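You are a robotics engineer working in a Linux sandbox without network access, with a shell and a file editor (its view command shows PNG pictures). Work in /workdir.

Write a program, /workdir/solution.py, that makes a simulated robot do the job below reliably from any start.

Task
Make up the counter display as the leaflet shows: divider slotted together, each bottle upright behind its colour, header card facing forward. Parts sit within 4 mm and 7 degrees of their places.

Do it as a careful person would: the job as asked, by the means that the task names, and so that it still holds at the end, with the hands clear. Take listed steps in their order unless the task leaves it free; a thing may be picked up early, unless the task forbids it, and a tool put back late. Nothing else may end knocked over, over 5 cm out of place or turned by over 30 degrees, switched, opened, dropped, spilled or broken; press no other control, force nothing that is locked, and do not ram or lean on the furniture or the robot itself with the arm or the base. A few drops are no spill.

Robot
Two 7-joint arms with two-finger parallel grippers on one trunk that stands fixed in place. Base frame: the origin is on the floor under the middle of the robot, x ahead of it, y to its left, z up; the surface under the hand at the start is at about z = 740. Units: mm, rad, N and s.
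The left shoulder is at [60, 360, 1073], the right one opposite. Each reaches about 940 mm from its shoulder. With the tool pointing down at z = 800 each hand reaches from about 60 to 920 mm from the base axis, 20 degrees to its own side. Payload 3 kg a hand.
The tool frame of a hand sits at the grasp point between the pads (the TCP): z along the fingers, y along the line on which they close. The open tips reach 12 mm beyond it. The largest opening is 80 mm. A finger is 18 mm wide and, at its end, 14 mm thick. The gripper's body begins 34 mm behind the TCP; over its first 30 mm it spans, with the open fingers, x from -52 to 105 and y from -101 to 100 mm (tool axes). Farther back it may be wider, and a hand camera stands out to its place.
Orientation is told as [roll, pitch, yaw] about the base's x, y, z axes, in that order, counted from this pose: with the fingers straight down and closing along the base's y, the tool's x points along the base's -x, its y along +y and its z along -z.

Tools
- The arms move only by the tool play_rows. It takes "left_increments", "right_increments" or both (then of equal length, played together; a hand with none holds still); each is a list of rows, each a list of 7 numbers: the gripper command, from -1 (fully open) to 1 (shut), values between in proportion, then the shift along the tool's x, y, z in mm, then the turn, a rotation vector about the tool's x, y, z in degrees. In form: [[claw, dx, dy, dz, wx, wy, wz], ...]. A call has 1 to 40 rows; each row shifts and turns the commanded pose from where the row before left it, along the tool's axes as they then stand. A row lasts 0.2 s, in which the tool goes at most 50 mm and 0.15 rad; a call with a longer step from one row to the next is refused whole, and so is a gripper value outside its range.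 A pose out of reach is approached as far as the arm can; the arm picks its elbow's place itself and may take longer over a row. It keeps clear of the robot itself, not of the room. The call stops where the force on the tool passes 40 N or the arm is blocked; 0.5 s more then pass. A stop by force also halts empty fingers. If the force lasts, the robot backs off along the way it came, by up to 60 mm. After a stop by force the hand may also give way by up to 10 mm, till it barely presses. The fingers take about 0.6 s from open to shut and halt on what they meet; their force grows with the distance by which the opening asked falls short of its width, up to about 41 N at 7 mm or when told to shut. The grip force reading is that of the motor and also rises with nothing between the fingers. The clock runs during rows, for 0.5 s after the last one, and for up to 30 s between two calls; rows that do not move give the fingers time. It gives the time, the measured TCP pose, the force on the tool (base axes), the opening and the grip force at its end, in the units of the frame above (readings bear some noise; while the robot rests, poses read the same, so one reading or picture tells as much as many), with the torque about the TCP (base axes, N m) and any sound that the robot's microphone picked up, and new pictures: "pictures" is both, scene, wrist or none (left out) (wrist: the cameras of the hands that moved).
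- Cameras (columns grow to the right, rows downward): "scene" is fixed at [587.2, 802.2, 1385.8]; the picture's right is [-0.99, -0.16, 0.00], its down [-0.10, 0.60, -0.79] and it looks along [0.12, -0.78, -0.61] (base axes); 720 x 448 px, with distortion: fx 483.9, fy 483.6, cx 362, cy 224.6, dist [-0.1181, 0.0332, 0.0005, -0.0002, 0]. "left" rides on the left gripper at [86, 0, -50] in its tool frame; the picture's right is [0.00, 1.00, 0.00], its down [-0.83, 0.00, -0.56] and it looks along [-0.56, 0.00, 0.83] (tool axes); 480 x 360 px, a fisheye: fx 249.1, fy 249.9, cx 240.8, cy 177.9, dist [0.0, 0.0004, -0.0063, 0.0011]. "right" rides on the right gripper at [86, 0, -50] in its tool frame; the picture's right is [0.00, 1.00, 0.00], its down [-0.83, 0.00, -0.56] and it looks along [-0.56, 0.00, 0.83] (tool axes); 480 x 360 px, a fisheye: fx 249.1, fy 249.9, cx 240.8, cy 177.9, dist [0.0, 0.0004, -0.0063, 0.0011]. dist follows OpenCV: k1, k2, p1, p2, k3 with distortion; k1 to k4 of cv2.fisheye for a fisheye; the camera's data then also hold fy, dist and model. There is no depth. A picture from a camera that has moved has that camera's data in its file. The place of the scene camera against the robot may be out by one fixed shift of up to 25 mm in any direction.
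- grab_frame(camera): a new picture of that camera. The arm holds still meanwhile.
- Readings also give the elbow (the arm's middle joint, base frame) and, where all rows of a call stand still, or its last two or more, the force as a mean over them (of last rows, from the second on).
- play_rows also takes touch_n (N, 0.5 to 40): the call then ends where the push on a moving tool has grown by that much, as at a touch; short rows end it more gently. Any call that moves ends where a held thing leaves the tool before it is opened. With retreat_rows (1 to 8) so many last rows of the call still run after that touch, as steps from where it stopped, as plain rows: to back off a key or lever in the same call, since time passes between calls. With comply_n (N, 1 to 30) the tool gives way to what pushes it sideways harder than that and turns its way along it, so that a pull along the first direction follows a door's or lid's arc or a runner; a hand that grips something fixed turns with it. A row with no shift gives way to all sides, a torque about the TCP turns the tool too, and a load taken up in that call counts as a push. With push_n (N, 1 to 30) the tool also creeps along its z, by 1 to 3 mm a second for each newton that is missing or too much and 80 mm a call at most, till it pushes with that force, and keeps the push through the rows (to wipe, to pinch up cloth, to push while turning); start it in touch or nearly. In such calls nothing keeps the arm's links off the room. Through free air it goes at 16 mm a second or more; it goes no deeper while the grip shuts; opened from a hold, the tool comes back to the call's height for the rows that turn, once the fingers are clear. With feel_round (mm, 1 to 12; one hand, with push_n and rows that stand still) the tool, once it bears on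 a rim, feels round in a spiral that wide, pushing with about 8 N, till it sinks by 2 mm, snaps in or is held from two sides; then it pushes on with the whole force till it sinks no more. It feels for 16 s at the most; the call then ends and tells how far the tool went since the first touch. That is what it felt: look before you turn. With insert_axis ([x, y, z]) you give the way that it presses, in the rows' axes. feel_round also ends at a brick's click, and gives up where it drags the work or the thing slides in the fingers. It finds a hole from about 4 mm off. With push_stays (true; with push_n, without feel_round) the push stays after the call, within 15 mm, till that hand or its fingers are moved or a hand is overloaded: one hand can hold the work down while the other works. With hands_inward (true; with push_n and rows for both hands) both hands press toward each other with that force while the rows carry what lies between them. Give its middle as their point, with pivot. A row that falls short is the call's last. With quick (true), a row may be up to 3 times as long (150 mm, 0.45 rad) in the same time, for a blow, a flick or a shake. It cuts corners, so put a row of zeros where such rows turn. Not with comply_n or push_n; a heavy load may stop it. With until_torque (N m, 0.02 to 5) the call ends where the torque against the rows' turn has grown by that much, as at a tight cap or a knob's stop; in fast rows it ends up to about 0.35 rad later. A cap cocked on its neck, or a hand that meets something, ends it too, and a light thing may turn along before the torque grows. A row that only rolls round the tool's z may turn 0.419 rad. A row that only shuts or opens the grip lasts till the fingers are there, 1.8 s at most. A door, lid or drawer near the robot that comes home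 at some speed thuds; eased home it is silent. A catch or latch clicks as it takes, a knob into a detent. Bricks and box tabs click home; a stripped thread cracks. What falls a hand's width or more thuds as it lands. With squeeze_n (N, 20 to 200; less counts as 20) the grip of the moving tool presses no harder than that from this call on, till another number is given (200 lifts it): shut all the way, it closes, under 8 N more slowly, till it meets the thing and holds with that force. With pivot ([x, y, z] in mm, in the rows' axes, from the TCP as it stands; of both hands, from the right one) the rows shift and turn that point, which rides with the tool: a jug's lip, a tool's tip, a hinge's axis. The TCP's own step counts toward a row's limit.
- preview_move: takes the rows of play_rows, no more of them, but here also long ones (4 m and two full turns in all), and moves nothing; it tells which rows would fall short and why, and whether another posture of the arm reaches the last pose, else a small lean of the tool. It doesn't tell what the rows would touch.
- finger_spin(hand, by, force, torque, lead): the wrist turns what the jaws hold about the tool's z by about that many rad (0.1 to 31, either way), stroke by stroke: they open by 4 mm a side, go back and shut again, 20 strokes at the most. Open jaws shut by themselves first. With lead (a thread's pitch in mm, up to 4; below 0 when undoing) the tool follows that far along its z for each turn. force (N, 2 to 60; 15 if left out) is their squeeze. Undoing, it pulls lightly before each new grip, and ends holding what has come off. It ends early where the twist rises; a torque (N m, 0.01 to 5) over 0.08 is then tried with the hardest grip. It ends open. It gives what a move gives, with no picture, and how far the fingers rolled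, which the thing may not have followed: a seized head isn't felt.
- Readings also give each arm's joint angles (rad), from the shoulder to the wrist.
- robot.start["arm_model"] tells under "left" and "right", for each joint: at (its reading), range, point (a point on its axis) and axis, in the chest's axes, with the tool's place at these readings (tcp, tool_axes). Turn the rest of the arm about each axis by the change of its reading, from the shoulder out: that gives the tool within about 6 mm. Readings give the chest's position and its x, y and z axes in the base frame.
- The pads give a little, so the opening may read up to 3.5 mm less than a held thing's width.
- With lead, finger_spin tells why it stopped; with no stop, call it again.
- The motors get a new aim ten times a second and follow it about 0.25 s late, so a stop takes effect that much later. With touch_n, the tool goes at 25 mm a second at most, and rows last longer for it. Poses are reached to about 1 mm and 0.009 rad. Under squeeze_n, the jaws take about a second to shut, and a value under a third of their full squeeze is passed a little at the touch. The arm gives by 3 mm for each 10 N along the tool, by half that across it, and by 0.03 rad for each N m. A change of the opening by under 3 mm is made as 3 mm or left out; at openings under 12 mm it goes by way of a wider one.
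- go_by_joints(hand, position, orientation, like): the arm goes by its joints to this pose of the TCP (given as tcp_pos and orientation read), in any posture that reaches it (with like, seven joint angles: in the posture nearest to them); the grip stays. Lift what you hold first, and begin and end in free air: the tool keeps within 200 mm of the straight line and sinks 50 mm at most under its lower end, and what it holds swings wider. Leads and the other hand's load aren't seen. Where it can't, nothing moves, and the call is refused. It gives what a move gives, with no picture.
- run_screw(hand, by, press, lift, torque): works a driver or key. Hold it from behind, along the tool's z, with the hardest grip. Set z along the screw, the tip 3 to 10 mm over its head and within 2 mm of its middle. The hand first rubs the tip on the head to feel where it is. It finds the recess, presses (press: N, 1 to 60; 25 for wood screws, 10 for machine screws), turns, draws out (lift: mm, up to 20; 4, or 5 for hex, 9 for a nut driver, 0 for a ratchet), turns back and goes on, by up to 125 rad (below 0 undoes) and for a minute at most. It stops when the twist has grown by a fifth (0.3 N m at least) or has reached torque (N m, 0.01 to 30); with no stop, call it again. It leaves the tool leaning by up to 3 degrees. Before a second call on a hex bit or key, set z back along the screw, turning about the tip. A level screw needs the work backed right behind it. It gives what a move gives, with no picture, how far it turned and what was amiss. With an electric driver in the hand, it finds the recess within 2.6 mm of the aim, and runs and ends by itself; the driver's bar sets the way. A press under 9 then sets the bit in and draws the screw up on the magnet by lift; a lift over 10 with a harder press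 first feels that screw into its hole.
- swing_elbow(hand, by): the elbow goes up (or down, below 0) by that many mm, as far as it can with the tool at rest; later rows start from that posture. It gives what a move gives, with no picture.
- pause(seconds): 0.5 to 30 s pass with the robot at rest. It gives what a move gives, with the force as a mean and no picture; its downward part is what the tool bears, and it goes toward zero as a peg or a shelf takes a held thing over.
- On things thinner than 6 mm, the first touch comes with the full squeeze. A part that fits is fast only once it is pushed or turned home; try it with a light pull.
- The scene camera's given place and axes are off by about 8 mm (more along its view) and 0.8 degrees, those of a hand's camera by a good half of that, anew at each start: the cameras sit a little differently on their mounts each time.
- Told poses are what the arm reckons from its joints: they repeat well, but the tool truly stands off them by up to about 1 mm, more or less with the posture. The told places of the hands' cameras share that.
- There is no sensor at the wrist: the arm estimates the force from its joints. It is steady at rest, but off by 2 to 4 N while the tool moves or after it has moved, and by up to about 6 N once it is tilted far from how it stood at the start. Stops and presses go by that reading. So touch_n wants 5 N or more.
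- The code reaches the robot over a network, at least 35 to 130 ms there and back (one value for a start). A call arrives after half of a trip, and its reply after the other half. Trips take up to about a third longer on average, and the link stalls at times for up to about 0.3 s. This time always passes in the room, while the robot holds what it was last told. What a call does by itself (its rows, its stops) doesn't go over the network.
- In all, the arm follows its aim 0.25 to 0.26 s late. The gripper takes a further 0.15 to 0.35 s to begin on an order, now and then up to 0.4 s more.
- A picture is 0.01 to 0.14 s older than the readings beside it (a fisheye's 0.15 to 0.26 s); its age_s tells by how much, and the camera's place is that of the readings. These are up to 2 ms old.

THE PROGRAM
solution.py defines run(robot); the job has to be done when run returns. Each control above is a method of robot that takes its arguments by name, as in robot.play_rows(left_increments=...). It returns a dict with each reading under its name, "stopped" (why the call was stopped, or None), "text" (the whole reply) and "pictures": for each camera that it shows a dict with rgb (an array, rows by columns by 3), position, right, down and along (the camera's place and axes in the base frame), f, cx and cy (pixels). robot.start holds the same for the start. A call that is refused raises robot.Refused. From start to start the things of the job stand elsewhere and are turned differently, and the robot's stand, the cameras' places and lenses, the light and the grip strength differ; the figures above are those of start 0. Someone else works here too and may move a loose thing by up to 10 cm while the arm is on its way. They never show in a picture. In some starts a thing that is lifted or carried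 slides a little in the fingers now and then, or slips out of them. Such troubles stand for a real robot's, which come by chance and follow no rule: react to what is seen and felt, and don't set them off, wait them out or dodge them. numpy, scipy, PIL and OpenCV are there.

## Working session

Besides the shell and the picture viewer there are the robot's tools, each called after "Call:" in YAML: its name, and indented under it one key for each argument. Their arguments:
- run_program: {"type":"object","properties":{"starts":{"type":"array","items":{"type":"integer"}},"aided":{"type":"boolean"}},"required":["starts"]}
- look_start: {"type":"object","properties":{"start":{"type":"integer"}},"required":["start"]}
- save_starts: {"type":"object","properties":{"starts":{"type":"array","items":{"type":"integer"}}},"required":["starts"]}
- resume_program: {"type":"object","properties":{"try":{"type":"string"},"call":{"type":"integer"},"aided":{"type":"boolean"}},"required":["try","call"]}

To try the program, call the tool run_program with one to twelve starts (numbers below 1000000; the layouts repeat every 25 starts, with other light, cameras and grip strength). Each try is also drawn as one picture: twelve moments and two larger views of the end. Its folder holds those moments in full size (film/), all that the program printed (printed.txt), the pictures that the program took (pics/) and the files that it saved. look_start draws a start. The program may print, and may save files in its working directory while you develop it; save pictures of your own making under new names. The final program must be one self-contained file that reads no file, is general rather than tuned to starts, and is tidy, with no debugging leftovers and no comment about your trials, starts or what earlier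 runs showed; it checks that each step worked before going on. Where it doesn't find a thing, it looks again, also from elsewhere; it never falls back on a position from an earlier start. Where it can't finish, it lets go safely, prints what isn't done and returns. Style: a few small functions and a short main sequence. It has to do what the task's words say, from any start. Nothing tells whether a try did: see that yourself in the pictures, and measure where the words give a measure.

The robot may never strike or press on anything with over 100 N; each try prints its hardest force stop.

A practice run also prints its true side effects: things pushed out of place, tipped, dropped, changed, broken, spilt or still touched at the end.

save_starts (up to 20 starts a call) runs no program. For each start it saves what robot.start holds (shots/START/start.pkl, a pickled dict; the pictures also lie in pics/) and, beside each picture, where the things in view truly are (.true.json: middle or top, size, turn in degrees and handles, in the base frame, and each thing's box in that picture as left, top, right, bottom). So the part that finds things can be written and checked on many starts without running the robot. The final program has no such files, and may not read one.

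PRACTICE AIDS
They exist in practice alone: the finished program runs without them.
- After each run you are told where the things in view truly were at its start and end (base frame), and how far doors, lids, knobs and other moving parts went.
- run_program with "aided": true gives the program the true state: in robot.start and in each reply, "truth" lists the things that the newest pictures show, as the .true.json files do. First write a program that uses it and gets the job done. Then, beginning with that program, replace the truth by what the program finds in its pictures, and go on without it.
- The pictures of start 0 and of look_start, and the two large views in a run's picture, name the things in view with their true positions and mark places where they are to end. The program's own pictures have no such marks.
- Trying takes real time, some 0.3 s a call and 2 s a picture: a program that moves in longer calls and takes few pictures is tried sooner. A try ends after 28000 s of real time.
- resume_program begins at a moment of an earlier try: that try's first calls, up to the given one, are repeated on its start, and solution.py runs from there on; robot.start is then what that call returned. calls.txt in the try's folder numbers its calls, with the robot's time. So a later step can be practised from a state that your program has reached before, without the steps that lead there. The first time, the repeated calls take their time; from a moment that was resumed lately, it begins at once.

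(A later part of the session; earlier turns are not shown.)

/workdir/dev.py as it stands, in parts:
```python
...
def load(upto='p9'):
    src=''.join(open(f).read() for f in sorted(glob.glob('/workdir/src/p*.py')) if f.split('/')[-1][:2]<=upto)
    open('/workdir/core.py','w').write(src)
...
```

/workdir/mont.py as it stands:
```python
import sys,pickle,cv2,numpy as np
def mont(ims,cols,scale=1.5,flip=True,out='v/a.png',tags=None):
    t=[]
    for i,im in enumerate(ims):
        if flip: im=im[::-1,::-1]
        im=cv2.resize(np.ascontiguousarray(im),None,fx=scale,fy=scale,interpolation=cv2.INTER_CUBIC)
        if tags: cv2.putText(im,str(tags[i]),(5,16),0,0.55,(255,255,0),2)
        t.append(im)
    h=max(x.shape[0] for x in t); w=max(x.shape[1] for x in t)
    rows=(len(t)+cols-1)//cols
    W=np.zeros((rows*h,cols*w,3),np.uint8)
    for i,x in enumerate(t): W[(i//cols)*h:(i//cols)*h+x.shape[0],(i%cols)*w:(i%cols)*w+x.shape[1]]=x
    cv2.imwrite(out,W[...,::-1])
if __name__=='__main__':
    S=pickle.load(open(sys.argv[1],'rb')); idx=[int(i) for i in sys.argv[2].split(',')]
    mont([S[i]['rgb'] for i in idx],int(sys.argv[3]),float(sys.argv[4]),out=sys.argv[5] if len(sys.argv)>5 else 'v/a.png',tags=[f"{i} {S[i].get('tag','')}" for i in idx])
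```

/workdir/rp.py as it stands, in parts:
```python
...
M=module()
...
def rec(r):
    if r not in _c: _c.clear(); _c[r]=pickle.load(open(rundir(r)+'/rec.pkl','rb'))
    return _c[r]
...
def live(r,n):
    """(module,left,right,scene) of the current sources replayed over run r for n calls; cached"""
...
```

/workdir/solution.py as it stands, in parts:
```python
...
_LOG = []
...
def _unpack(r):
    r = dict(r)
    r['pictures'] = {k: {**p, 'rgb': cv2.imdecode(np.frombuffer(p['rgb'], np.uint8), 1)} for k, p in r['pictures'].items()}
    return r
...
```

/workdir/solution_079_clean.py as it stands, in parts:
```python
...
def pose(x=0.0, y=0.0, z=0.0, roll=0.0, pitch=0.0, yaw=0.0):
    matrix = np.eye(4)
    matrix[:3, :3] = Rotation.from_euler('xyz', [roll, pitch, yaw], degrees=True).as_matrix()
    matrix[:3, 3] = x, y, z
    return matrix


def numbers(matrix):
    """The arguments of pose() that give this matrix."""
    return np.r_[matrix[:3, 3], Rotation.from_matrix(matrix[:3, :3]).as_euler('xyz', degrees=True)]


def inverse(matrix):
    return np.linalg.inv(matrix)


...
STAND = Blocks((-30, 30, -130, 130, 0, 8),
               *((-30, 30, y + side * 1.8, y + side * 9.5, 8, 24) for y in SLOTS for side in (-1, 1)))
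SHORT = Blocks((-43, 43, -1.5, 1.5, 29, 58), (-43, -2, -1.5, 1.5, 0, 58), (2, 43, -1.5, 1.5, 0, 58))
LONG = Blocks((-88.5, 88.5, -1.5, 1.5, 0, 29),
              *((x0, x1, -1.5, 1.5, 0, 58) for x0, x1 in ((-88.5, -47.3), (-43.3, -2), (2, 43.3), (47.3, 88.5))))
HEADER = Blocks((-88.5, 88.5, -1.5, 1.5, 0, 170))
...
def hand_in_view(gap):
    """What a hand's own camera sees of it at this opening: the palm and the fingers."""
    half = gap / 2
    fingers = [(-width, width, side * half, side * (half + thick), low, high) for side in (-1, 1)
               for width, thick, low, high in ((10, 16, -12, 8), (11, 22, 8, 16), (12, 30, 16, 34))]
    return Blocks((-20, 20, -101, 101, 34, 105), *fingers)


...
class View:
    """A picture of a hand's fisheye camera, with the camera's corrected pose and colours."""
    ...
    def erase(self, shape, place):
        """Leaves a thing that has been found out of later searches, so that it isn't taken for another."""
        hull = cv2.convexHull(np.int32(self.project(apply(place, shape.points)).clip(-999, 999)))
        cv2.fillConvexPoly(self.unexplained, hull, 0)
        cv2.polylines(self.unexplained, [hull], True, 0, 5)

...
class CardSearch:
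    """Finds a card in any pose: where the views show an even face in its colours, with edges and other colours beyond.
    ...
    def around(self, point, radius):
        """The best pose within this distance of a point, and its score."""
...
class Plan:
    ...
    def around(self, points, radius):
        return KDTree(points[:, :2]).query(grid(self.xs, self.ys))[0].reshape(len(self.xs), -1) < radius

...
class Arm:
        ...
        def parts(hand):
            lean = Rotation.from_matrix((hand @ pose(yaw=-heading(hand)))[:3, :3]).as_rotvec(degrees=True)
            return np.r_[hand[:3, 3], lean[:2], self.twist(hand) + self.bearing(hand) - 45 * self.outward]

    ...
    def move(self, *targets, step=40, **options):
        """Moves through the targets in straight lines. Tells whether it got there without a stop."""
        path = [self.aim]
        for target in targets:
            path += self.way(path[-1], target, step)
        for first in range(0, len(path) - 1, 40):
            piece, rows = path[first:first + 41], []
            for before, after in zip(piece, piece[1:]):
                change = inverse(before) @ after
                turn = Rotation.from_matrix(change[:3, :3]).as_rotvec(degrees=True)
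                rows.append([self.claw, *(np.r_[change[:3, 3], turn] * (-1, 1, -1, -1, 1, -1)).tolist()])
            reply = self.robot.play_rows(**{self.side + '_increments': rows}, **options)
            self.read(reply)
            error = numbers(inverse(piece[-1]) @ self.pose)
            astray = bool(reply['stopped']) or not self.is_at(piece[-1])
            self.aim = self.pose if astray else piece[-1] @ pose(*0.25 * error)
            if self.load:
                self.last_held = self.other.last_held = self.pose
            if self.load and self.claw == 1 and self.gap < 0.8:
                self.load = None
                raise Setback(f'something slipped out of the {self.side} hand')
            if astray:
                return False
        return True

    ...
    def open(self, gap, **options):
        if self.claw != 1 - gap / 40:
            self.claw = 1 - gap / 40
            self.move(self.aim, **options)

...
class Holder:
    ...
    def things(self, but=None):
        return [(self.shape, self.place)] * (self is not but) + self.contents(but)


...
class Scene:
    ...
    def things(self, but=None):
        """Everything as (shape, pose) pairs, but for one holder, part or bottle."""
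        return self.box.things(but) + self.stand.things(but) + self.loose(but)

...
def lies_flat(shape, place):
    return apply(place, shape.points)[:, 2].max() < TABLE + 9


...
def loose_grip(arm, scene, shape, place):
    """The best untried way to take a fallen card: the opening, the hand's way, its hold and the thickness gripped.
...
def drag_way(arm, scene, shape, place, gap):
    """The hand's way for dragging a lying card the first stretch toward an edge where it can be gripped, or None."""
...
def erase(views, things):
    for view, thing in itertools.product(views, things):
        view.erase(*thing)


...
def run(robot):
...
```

View /workdir/v/a.png

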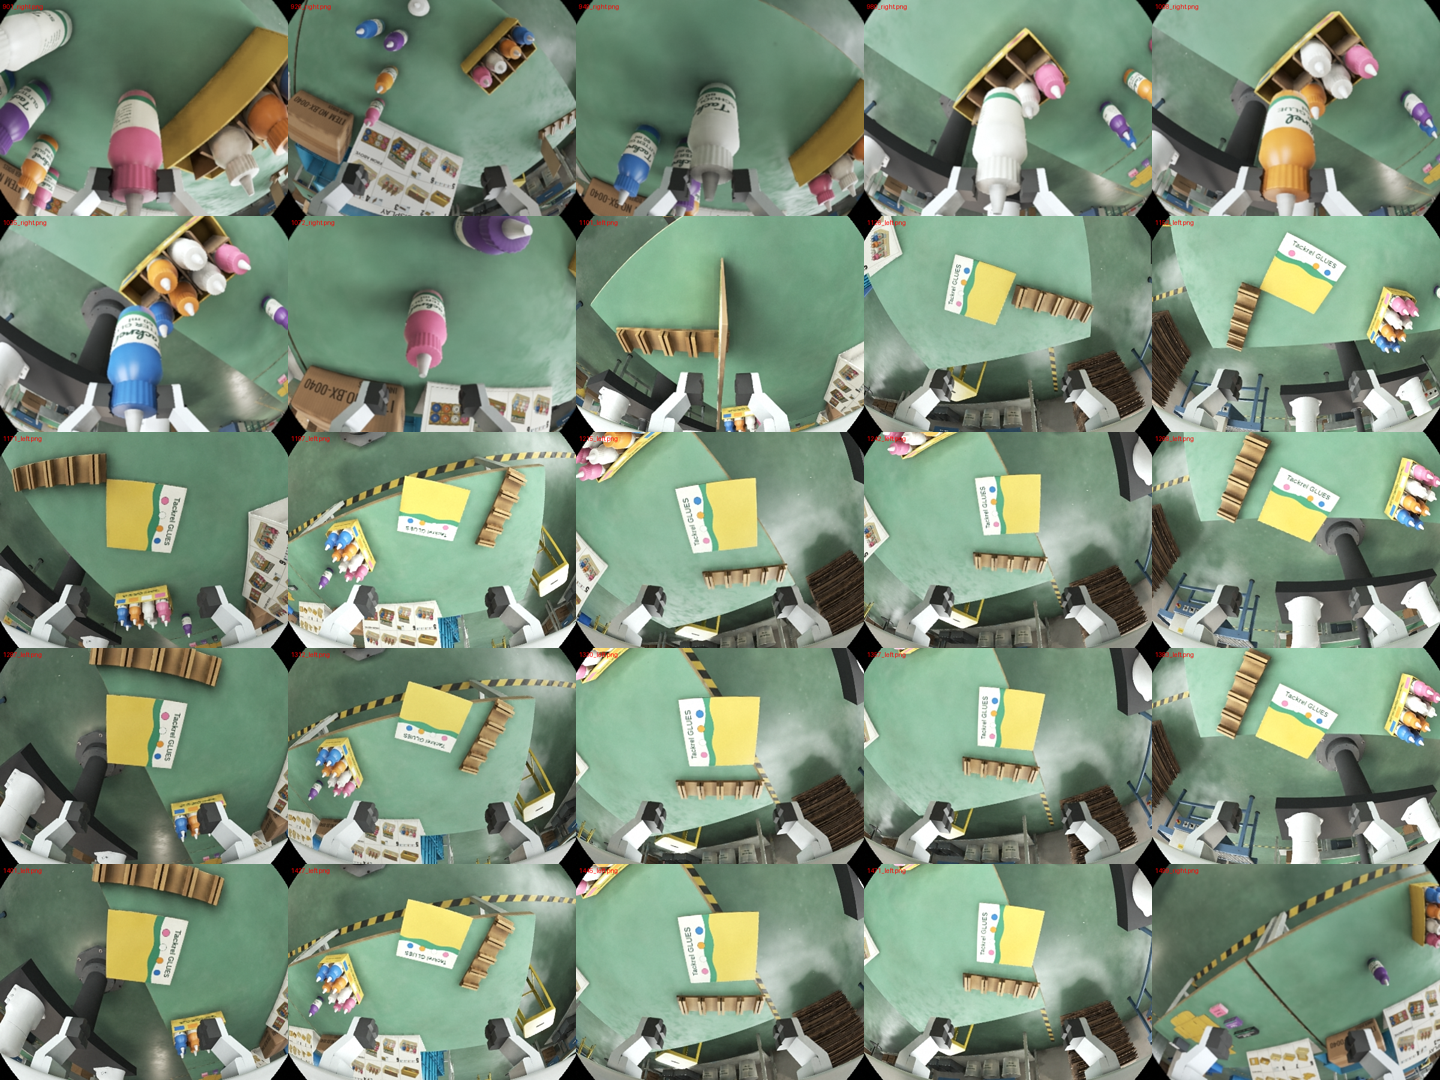

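View /workdir/v/b.png

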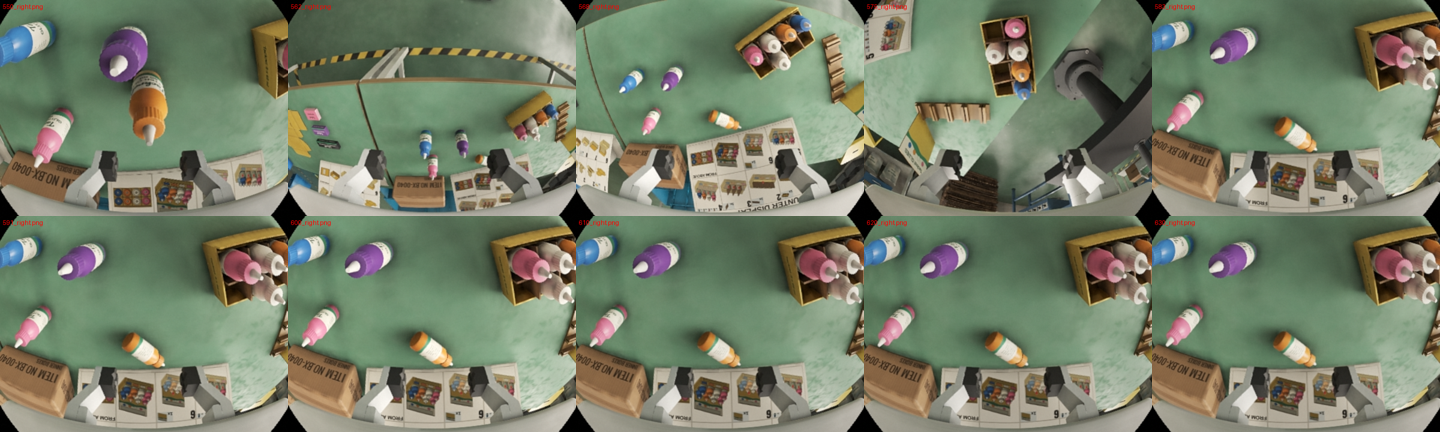

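```bash
cd /workdir && cat rp.py | head -60; cat off.py; ./sm 080; W=120 ./lg 080_start334 | grep -E "edge|mount"; W=120 ./lg 080_start331 | grep -E "edge|mount"; sed -n '1100,1449p' runs/079_start334/calls.txt | awk '{print $1,$4}' | grep -vE "pause|grab_frame|go_by" | tr '\n' ' ' | sed 's/ play_rows//g'
```

```text
"""offline replay helpers"""
import sys,glob,pickle,types,numpy as np,cv2
from mont import mont
def module(src=None):
    src=src or ''.join(open(f).read() for f in sorted(glob.glob('/workdir/'+__import__('os').environ.get('SRC','src')+'/p*.py')))+open('/workdir/harness.txt').read()+'_REPLAY=None\n'
    m=types.ModuleType('sol'); exec(compile(src,'sol','exec'),m.__dict__); return m
M=module()
globals().update({k:v for k,v in M.__dict__.items() if not k.startswith('__')})
def rundir(r): return sorted(glob.glob(f'/workdir/runs/{r}*'))[0]
_c={}
def rec(r):
    if r not in _c: _c.clear(); _c[r]=pickle.load(open(rundir(r)+'/rec.pkl','rb'))
    return _c[r]
def mounts(r):
    out=[]
    for l in open(rundir(r)+'/log.txt'):
        if ' mount [' in l: out.append(pose(*map(float,l.split('[')[1].split(']')[0].split())))
    return dict(zip(('right','left'),out))
def hand(r,n,side):
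    for c in rec(r)['calls'][:n][::-1]:
        if side+'_tcp_pos' in c[2]: return pose(*c[2][side+'_tcp_pos'],*np.degrees(c[2][side+'_orientation'])),c[2][side+'_finger_gap']
_g={}
def gains(r,side):
    if (r,side) not in _g: _g[r,side]=white_balance(M._unpack(rec(r)['start'])['pictures'][side]['rgb'])
    return _g[r,side]
def view(r,n):
    """view of call n (1-based, a grab_frame)"""
    c=rec(r)['calls'][n-1]; assert c[0]=='grab_frame',c[0]
    side=c[1]['camera']; H,g=hand(r,n,side)
    v=View(M._unpack(c[2])['pictures'][side],mounts(r).get(side,np.eye(4)),gains(r,side),[(hand_in_view(g),H)]); v.hand=H; v.gap=g; v.truth=c[2].get('truth'); v.side=side; v.n=n
    return v
def frames(r,a=0,b=9999): return [i+1 for i,c in enumerate(rec(r)['calls']) if c[0]=='grab_frame' and a<=i+1<=b]
def overlay(v,items,scale=3,crop=True,blockers=(),pad=15,draw=True):
    im=cv2.resize(v.rgb.clip(0,255).astype(np.uint8),None,fx=scale,fy=scale,interpolation=cv2.INTER_CUBIC); al=[]
    for k,(sh,pl) in enumerate(items):
        p,_=v.outline(sh,pl,blockers)
        if not len(p): continue
        uv=(v.project(apply(pl,p))+0.5)*scale-0.5; al.append(uv)
        if draw:
          for u in uv: cv2.circle(im,(int(u[0]*16),int(u[1]*16)),16,[(255,0,0),(0,255,255),(255,0,255)][k%3],-1,cv2.LINE_AA,4)
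    if crop and al:
        al=np.concatenate(al); a=np.maximum(al.min(0)-pad*scale,0).astype(int); b=(al.max(0)+pad*scale).astype(int); im=im[a[1]:b[1],a[0]:b[0]]
    return im
def show(r,ns,cols=3,scale=1,crop=None):
    ims=[view(r,n).rgb.clip(0,255).astype(np.uint8) for n in ns]
    if crop: ims=[im[crop[1]:crop[3],crop[0]:crop[2]] for im in ims]
    mont(ims,cols,scale,True,'/workdir/v/a.png',ns)
def truth(r,n,key):
    return [(t['name'],t['centre'],t['yaw'],t['tilt']) for t in rec(r)['calls'][n-1][2].get('truth') or [] if key in t['name']]
if __name__=='__main__':
    a=sys.argv; ns=[int(x) for x in a[2].split(',')] if '-' not in a[2] else frames(a[1],*map(int,a[2].split('-')))
    show(a[1],ns,int(a[3]) if len(a)>3 else 3,float(a[4]) if len(a)>4 else 1,list(map(int,a[5].split(','))) if len(a)>5 else None)
def state(r,n):
    """(left,right,scene) of the run's own program after n calls, recast into the current code's classes"""
    src=open(rundir(r)+'/solution.py').read(); m=module(src); old=rec(r); got={}
    f=m.make_up_display
    def g(l,rr,sc): got['s']=l,rr,sc; f(l,rr,sc)
    m.make_up_display=g; m._REC=m._Recorder(None,old,n)
    try: m._run(m._REC)
    except m._End: pass
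# run solution.py offline over its replay, up to the first live call
import types,sys
m=types.ModuleType('s'); exec(compile(open('/workdir/solution.py').read(),'s','exec'),m.__dict__)
import pickle
r=sys.argv[1] if len(sys.argv)>1 else None
import glob
old=pickle.load(open(glob.glob(f'/workdir/runs/{r}*')[0]+'/rec.pkl' if r else m._REPLAY[0],'rb'))
m._REC=m._Recorder(None,old,int(sys.argv[2]) if r else m._REPLAY[1])
try: m._run(m._REC)
except m._End: pass
print('\n'.join(l[:150] for l in m._LOG[-6:]))
== 080_start331
180 from side [3.0 -2.5 -7.5] 1.89 near [8.5 -0.6 1.7] 1.52
192 from side [0.7 0.8 1.3] 1.94 near [0.7 0.8 1.3] 1.95
408 SETBACK something slipped out of the right hand
613 SETBACK a bottle doesn't go in
762 cpu 64.78
== 080_start334
94 SETBACK the box is not where it was
377 SETBACK a bottle doesn't go in
693 cpu 98.03
42 mount [5.6 -7.6 9.8 -0.3 0.4 -0.2] box [759.5 134.4 740.0 0.0 0.0 174.2] 7.69 0.43
59 mount [-0.2 -2.3 2.3 -0.3 0.4 -0.3] box [762.3 135.2 740.0 0.0 0.0 174.2] 7.74 0.18
59 edge 522.00 720.51
42 mount [-3.2 -1.0 -6.5 -0.0 -0.0 0.1] box [744.2 63.2 740.0 0.0 0.0 131.0] 7.56 0.43
59 mount [3.3 1.0 3.9 -0.1 0.5 0.0] box [742.6 64.8 740.0 0.0 0.0 131.3] 7.51 0.40
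59 edge 570.74 670.00
1120 1122 1123 1124 1125 1126 1127 1158 1160 1161 1162 1163 1164 1165 1196 1198 1199 1200 1201 1202 1203 1234 1236 1237 1238 1239 1240 1271 1273 1274 1275 1276 1277 1278 1309 1311 1312 1313 1314 1315 1316 1347 1349 1350 1351 1352 1353 1384 1386 1387 1388 1389 1390 1391 1422 1424 1425 1426 1427 1428 1430 
```

```bash
cd /workdir && sed -n 60,120p rp.py; cat runs/079_start334/pics/1415_left.json | head -c 900; ls runs/079_start334/pics | sort -n | tail -60 | grep png | tr '\n' ' '; grep -n "class View" -A48 src/p3_vision.py
```

```text
    except m._End: pass
    l,rr,o=got['s']; sc=Scene()
    for a,b in((sc.box,o.box),(sc.stand,o.stand)): a.place,a.home,a.settled,a.parts=b.place,b.home,b.settled,b.parts
    sc.bottles=[Bottle(b.colour,b.place) for b in o.bottles]; sc.labels,sc.spots,sc.fixtures=o.labels,o.spots,o.fixtures
    return sc

def live(r,n):
    """(module,left,right,scene) of the current sources replayed over run r for n calls; cached"""
    import os
    f=f'/workdir/lv_{r}_{n}.pk'
    if not os.path.exists(f):
        m=module(open(rundir(r)+'/solution.py').read()); got={}; fn=m.make_up_display
        def g(*a): got['s']=a; fn(*a)
        m.make_up_display=g; m._REC=m._Recorder(None,rec(r),n); m.print=lambda *a:None
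        try: m._run(m._REC)
        except m._End: pass
        l,rr,o=got['s']; nm={id(getattr(m,k)):k for k in ('SHORT','LONG','HEADER','BOTTLE')}
        arms=[{**{k:getattr(a,k) for k in ('side','outward','shoulder','aside','mount','gains','claw','in_hand','pose','gap','aim','last_held')},'load':nm.get(id(a.load))} for a in (l,rr)]
        hs=[{k:getattr(h,k) for k in ('place','home','settled','parts','shifted')} for h in (o.box,o.stand)]
        pickle.dump((arms,hs,[(b.colour,b.place) for b in o.bottles],{k:getattr(o,k) for k in ('slots','misses','handled','homes','labels','spots','fixtures','bounds','edge','end')}),open(f,'wb'))
    arms,hs,bs,rest=pickle.load(open(f,'rb')); out=[]
    for d in arms:
        a=Arm.__new__(Arm); a.__dict__.update(d); a.load=getattr(M,d['load']) if d['load'] else None; out.append(a)
    out[0].other,out[1].other=out[1],out[0]; sc=Scene(); sc.__dict__.update(rest); sc.box.__dict__.update(hs[0]); sc.stand.__dict__.update(hs[1]); sc.bottles=[Bottle(*b) for b in bs]
    return out[0],out[1],sc
def planview(sc,extra=()):
    im=np.full((700,1300,3),255,np.uint8); f=lambda p:(int(650-p[1]),int(1050-p[0]))
    for p in sc.obstacles(): cv2.circle(im,f(p),1,(0,0,255) if p[2]>785 else (0,160,0),-1)
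    cv2.line(im,f((sc.edge,sc.end)),f((sc.edge,-650)),(0,0,0)); cv2.line(im,f((sc.edge,sc.end)),f((1100,sc.end)),(0,0,0))
    for p,c in extra: cv2.circle(im,f(p),3,c,-1)
    return im
1401_left.png 1404_left.png 1407_left.png 1410_left.png 1421_left.png 1424_left.png 1427_left.png 1430_left.png 1433_left.png 1436_left.png 1439_left.png 1442_left.png 1445_left.png 1448_left.png 1459_left.png 1462_left.png 1465_left.png 1468_left.png 1471_left.png 1474_left.png 1477_left.png 1481_left.png 1484_left.png 1487_left.png 1499_right.png 1502_right.png 1505_right.png 1508_right.png 1511_right.png 1514_right.png 21:class View:
22-    """A picture of a hand's fisheye camera, with the camera's corrected pose and colours."""
23-
24-    def __init__(self, picture, mount, gains, blockers):
25-        self.lens = picture
26-        self.told = np.eye(4)
27-        self.told[:3] = np.transpose([picture[key] for key in ('right', 'down', 'along', 'position')])
28-        self.camera = self.told @ mount
29-        self.blockers = blockers
30-        self.rgb = picture['rgb'] * gains
31-        self.smooth = cv2.GaussianBlur(self.rgb, (0, 0), 0.6)
32-        hues = hue_of(self.smooth)
33-        self.warmth = np.tanh((hues @ np.float32([1.5, 1]) - 0.04) / 0.2)
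34-        nearest = np.linalg.norm(hues[:, :, None] - np.float32(list(HUES.values())), axis=3).argmin(2)
35-        self.masks = {name: np.float32(nearest == index) for index, name in enumerate(HUES)}
36-        self.masks['white'] *= self.smooth.mean(2) > 0.75 * np.median(self.smooth)
37-        self.masks['yellow'], self.masks['orange'] = self.masks['orange'], self.masks['orange'] + self.masks['brown']
38-        self.unexplained = np.ones_like(self.warmth)
39-
40-    def project(self, points, camera=None):
41-        x, y, z = apply(inverse(self.camera if camera is None else camera), points).T
42-        radius = np.hypot(x, y) + 1e-9
43-        angle = np.arctan2(radius, z)
44-        scale = angle * np.polyval([*self.lens['dist'][::-1], 1], np.minimum(angle, 1.3) ** 2) / radius
45-        return np.c_[self.lens['cx'] + self.lens['f'] * x * scale, self.lens['cy'] + self.lens['fy'] * y * scale]
46-
47-    def in_frame(self, pixels):
48-        rows, columns = self.rgb.shape[:2]
49-        inside = ((pixels > 4) & (pixels < (columns - 5, rows - 5))).all(1)
50-        return inside & (np.linalg.norm(pixels - (columns / 2, rows / 2), axis=1) < 0.53 * columns)
51-
52-    def sees(self, points, blockers=()):
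53-        seen = self.in_frame(self.project(points))
54-        for shape, place in (*self.blockers, *blockers):
55-            local = inverse(place)
56-            seen[seen] = ~shape.hides(apply(local, self.camera[:3, 3]), apply(local, points[seen]), 0.7)
57-        return seen
58-
59-    def share(self, colour, points):
60-        """How many of these points, of those in the picture, show this colour (0 to 1)."""
61-        points = points[self.sees(points)]
62-        return float(sample(self.masks[colour], self.project(points)[None]).mean()) if len(points) else 0.0
63-
64-    def erase(self, shape, place):
65-        """Leaves a thing that has been found out of later searches, so that it isn't taken for another."""
66-        hull = cv2.convexHull(np.int32(self.project(apply(place, shape.points)).clip(-999, 999)))
67-        cv2.fillConvexPoly(self.unexplained, hull, 0)
68-        cv2.polylines(self.unexplained, [hull], True, 0, 5)
69-cat: runs/079_start334/pics/1415_left.json: No such file or directory
```

```bash
cd /workdir && cat runs/079_start334/pics/1487_left.json | tr -d ' \n' | head -c 700; echo; cat > t80.py <<'EOF'
from rp import *
import json
from PIL import Image
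def fview(run,name,arm):
    d=json.load(open(f'runs/{run}/pics/{name}.json')); d['rgb']=np.array(Image.open(f'runs/{run}/pics/{name}.png').convert('RGB'))
    d.setdefault('f',d.get('fx')); 
    T=np.eye(4); T[:3]=np.transpose([d[k] for k in('right','down','along','position')])
    v0=rec('080_'+run[4:]); p=M._unpack(v0['start']); H0=pose(*p[arm.side+'_tcp_pos'],*np.degrees(p[arm.side+'_orientation'])); C0=np.eye(4); C0[:3]=np.transpose([p['pictures'][arm.side][k] for k in('right','down','along','position')])
    H=T@inverse(inverse(H0)@C0)
    v=View(d,arm.mount,arm.gains,[(hand_in_view(80),H)]); v.hand=H; return v
def s334():
    l,r,sc=live('080_start334',660)
    sc.box.place=pose(630,52,740,yaw=171); sc.stand.place=pose(640,544,740,yaw=-120); sc.stand.parts={}; sc.box.parts.pop('header',None); l.load=None
    return l,r,sc
if __name__=='__main__':
    l,r,sc=s334(); print(sc.edge,sc.end,list(sc.box.parts),[(b.colour,b.place[:2,3]) for b in sc.bottles])
    for names in ([1474,1477,1481,1484,1487],[1436,1439,1442,1445,1448]):
        vs=[fview('079_start334',f'{n}_left',l) for n in names]
        erase(vs,[t for t in sc.things() if t[0] in (STAND,SHORT,LONG)])
        mid,score=CardSearch(vs,HEADER).around(np.array([554,397,741.]),60); place=mid@pose(z=-85)
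        print(numbers(mid),score,lies_flat(HEADER,place),loose_grip(l,sc,HEADER,place) is not None)
        w=drag_way(l,sc,HEADER,place,50); print(M._LOG[-1:])
        pickle.dump(place,open(f'h334_{names[0]}.pk','wb'))
EOF
python t80.py
```

```text
{"position":[503.7,247.4,1050.5],"right":[-0.9331,0.3597,-0.0007],"down":[0.2973,0.7721,0.5617],"along":[0.2026,0.5239,-0.8274],"f":249.1,"cx":240.8,"cy":177.9,"fy":249.9,"dist":[0.0,0.0004,-0.0063,0.0011],"model":"fisheye","age_s":0.215}
522.0 720.5112193817821 ['long strip', 'short strip 1', 'short strip 2', 'short strip 3', (0, 2), (0, 3), (0, 1), (0, 0), (1, 1), (1, 2), (1, 3), (1, 0)] [('purple', array([ 727., -180.]))]
[ 559.1   393.6   740.33  -88.95    0.16 -118.24] 0.7541458161856448 True False
['0 drag [559.1 393.6 0.00 557.0 395.5 -22.0 557.0 395.5 -22.0] [559.1 393.6 754.3 0.0 0.0 -30.0]']
[ 555.2   395.84  741.15  -89.21   -0.06 -116.9 ] 0.6402595680451819 True False
['0 drag [555.2 395.8 0.00 557.0 395.5 -22.0 557.0 395.5 -22.0] [555.2 395.8 755.2 0.0 0.0 -30.0]']
```

```bash
cd /workdir; ls; wc -l src/*.py; cat t80.py
```

```text
ba0.py
build.py
cal10.pkl
cal4.npy
chk.py
core.py
dev.py
e.py
e072.txt
e074.txt
e075.txt
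e076.txt
e077.txt
e1.py
e10.py
e2.py
e3.py
e4.py
e5.py
e6.py
e7.py
e8.py
e9.py
ed.py
ex1.py
ex2.py
ex3.py
ex4.py
ex5.py
ex6.py
f1.py
f2.py
far.pkl
far1.pkl
far2.pkl
far3.pkl
far4.pkl
final.py
fix1.py
fix2.py
fix3.py
h334_1436.pk
h334_1474.pk
harness.txt
inj
inject.txt
lg
lib0.py
lib1.py
lv_071_start253_342.pk
lv_080_start334_660.pk
lyv.pkl
mk.py
mk2.py
mk3.py
mk4.py
mk5.py
mont.py
o0.txt
o1.txt
off.py
pics
poses64.pkl
rect.py
replay.py
rp.py
runs
shots
sm
solution.py
solution_072_clean.py
solution_075_clean.py
solution_079_clean.py
src
src_020
src_025
src_026
src_031
src_036
src_040
src_042pre
src_045
src_048
src_055
src_064
src_067
src_071
src_072
src_074
src_079
src_pre
st7.pkl
st_022_start7_680.pkl
st_031_start21_227.pkl
st_031_start9_211.pkl
st_040_start39_219.pk2
st_041_start28_326.pkl
st_041_start30_622.pkl
st_041_start30_836.pkl
st_042_start206_818.pk2
st_043_start205_362.pk2
st_044_start211_215.pk2
st_045_start221_399.pk2
st_045_start224_166.pk2
st_048_start229_145.pk2
st_048_start238_578.pk2
st_054_start228_580.pk2
st_064_start240_125.pk2
st_064_start241_125.pk2
st_064_start242_125.pk2
st_064_start243_146.pk2
st_064_start244_157.pk2
st_064_start245_125.pk2
st_064_start246_126.pk2
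st_064_start247_125.pk2
st_064_start248_149.pk2
st_064_start248_152.pk2
st_064_start249_125.pk2
st_064_start250_125.pk2
st_064_start251_125.pk2
stands.pkl
start0
state.py
summ.py
sv
sv.py
t1.py
t10.py
t11.py
t12.py
t13.py
t14.py
t15.py
t16.py
t17.py
t18.py
t19.py
t2.py
t20.py
t21.py
t22.py
t23.py
t24.py
t25.py
t26.py
t27.py
t3.py
t30.py
t31.py
t32.py
t33.py
t34.py
t35.py
t36.py
t37.py
t38.py
t39.py
t4.py
t40.py
t41.py
t42.py
t43.py
t44.py
t45.py
t46.py
t47.py
t48.py
t49.py
t5.py
t50.py
t51.py
t52.py
t53.py
t54.py
t55.py
t56.py
t57.py
t58.py
t59.py
t6.py
t60.py
t61.py
t62.py
t63.py
t64.py
t65.py
t66.py
t67.py
t68.py
t69.py
t7.py
t70.py
t71.py
t72.py
t73.py
t74.py
t75.py
t76.py
t77.py
t8.py
t80.py
t9.py
t_a.py
t_b.py
t_c.py
tidy1.py
tr.py
v
x1.txt
x2.txt
x3.txt
x4.txt
x5.txt
x6.txt
x7.txt
x8.txt
x8a.txt
x9.txt
x9a.txt
xc.txt
xd.txt
xh.txt
xk.txt
xs.txt
xx.txt
   160 src/p1_geom.py
   114 src/p2_shapes.py
   342 src/p3_vision.py
   188 src/p4_arm.py
   433 src/p5_plan.py
   339 src/p6_find.py
   798 src/p7_job.py
  2374 total
from rp import *
import json
from PIL import Image
def fview(run,name,arm):
    d=json.load(open(f'runs/{run}/pics/{name}.json')); d['rgb']=np.array(Image.open(f'runs/{run}/pics/{name}.png').convert('RGB'))
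    d.setdefault('f',d.get('fx')); 
    T=np.eye(4); T[:3]=np.transpose([d[k] for k in('right','down','along','position')])
    v0=rec('080_'+run[4:]); p=M._unpack(v0['start']); H0=pose(*p[arm.side+'_tcp_pos'],*np.degrees(p[arm.side+'_orientation'])); C0=np.eye(4); C0[:3]=np.transpose([p['pictures'][arm.side][k] for k in('right','down','along','position')])
    H=T@inverse(inverse(H0)@C0)
    v=View(d,arm.mount,arm.gains,[(hand_in_view(80),H)]); v.hand=H; return v
def s334():
    l,r,sc=live('080_start334',660)
    sc.box.place=pose(630,52,740,yaw=171); sc.stand.place=pose(640,544,740,yaw=-120); sc.stand.parts={}; sc.box.parts.pop('header',None); l.load=None
    return l,r,sc
if __name__=='__main__':
    l,r,sc=s334(); print(sc.edge,sc.end,list(sc.box.parts),[(b.colour,b.place[:2,3]) for b in sc.bottles])
    for names in ([1474,1477,1481,1484,1487],[1436,1439,1442,1445,1448]):
        vs=[fview('079_start334',f'{n}_left',l) for n in names]
        erase(vs,[t for t in sc.things() if t[0] in (STAND,SHORT,LONG)])
        mid,score=CardSearch(vs,HEADER).around(np.array([554,397,741.]),60); place=mid@pose(z=-85)
        print(numbers(mid),score,lies_flat(HEADER,place),loose_grip(l,sc,HEADER,place) is not None)
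        w=drag_way(l,sc,HEADER,place,50); print(M._LOG[-1:])
        pickle.dump(place,open(f'h334_{names[0]}.pk','wb'))
```

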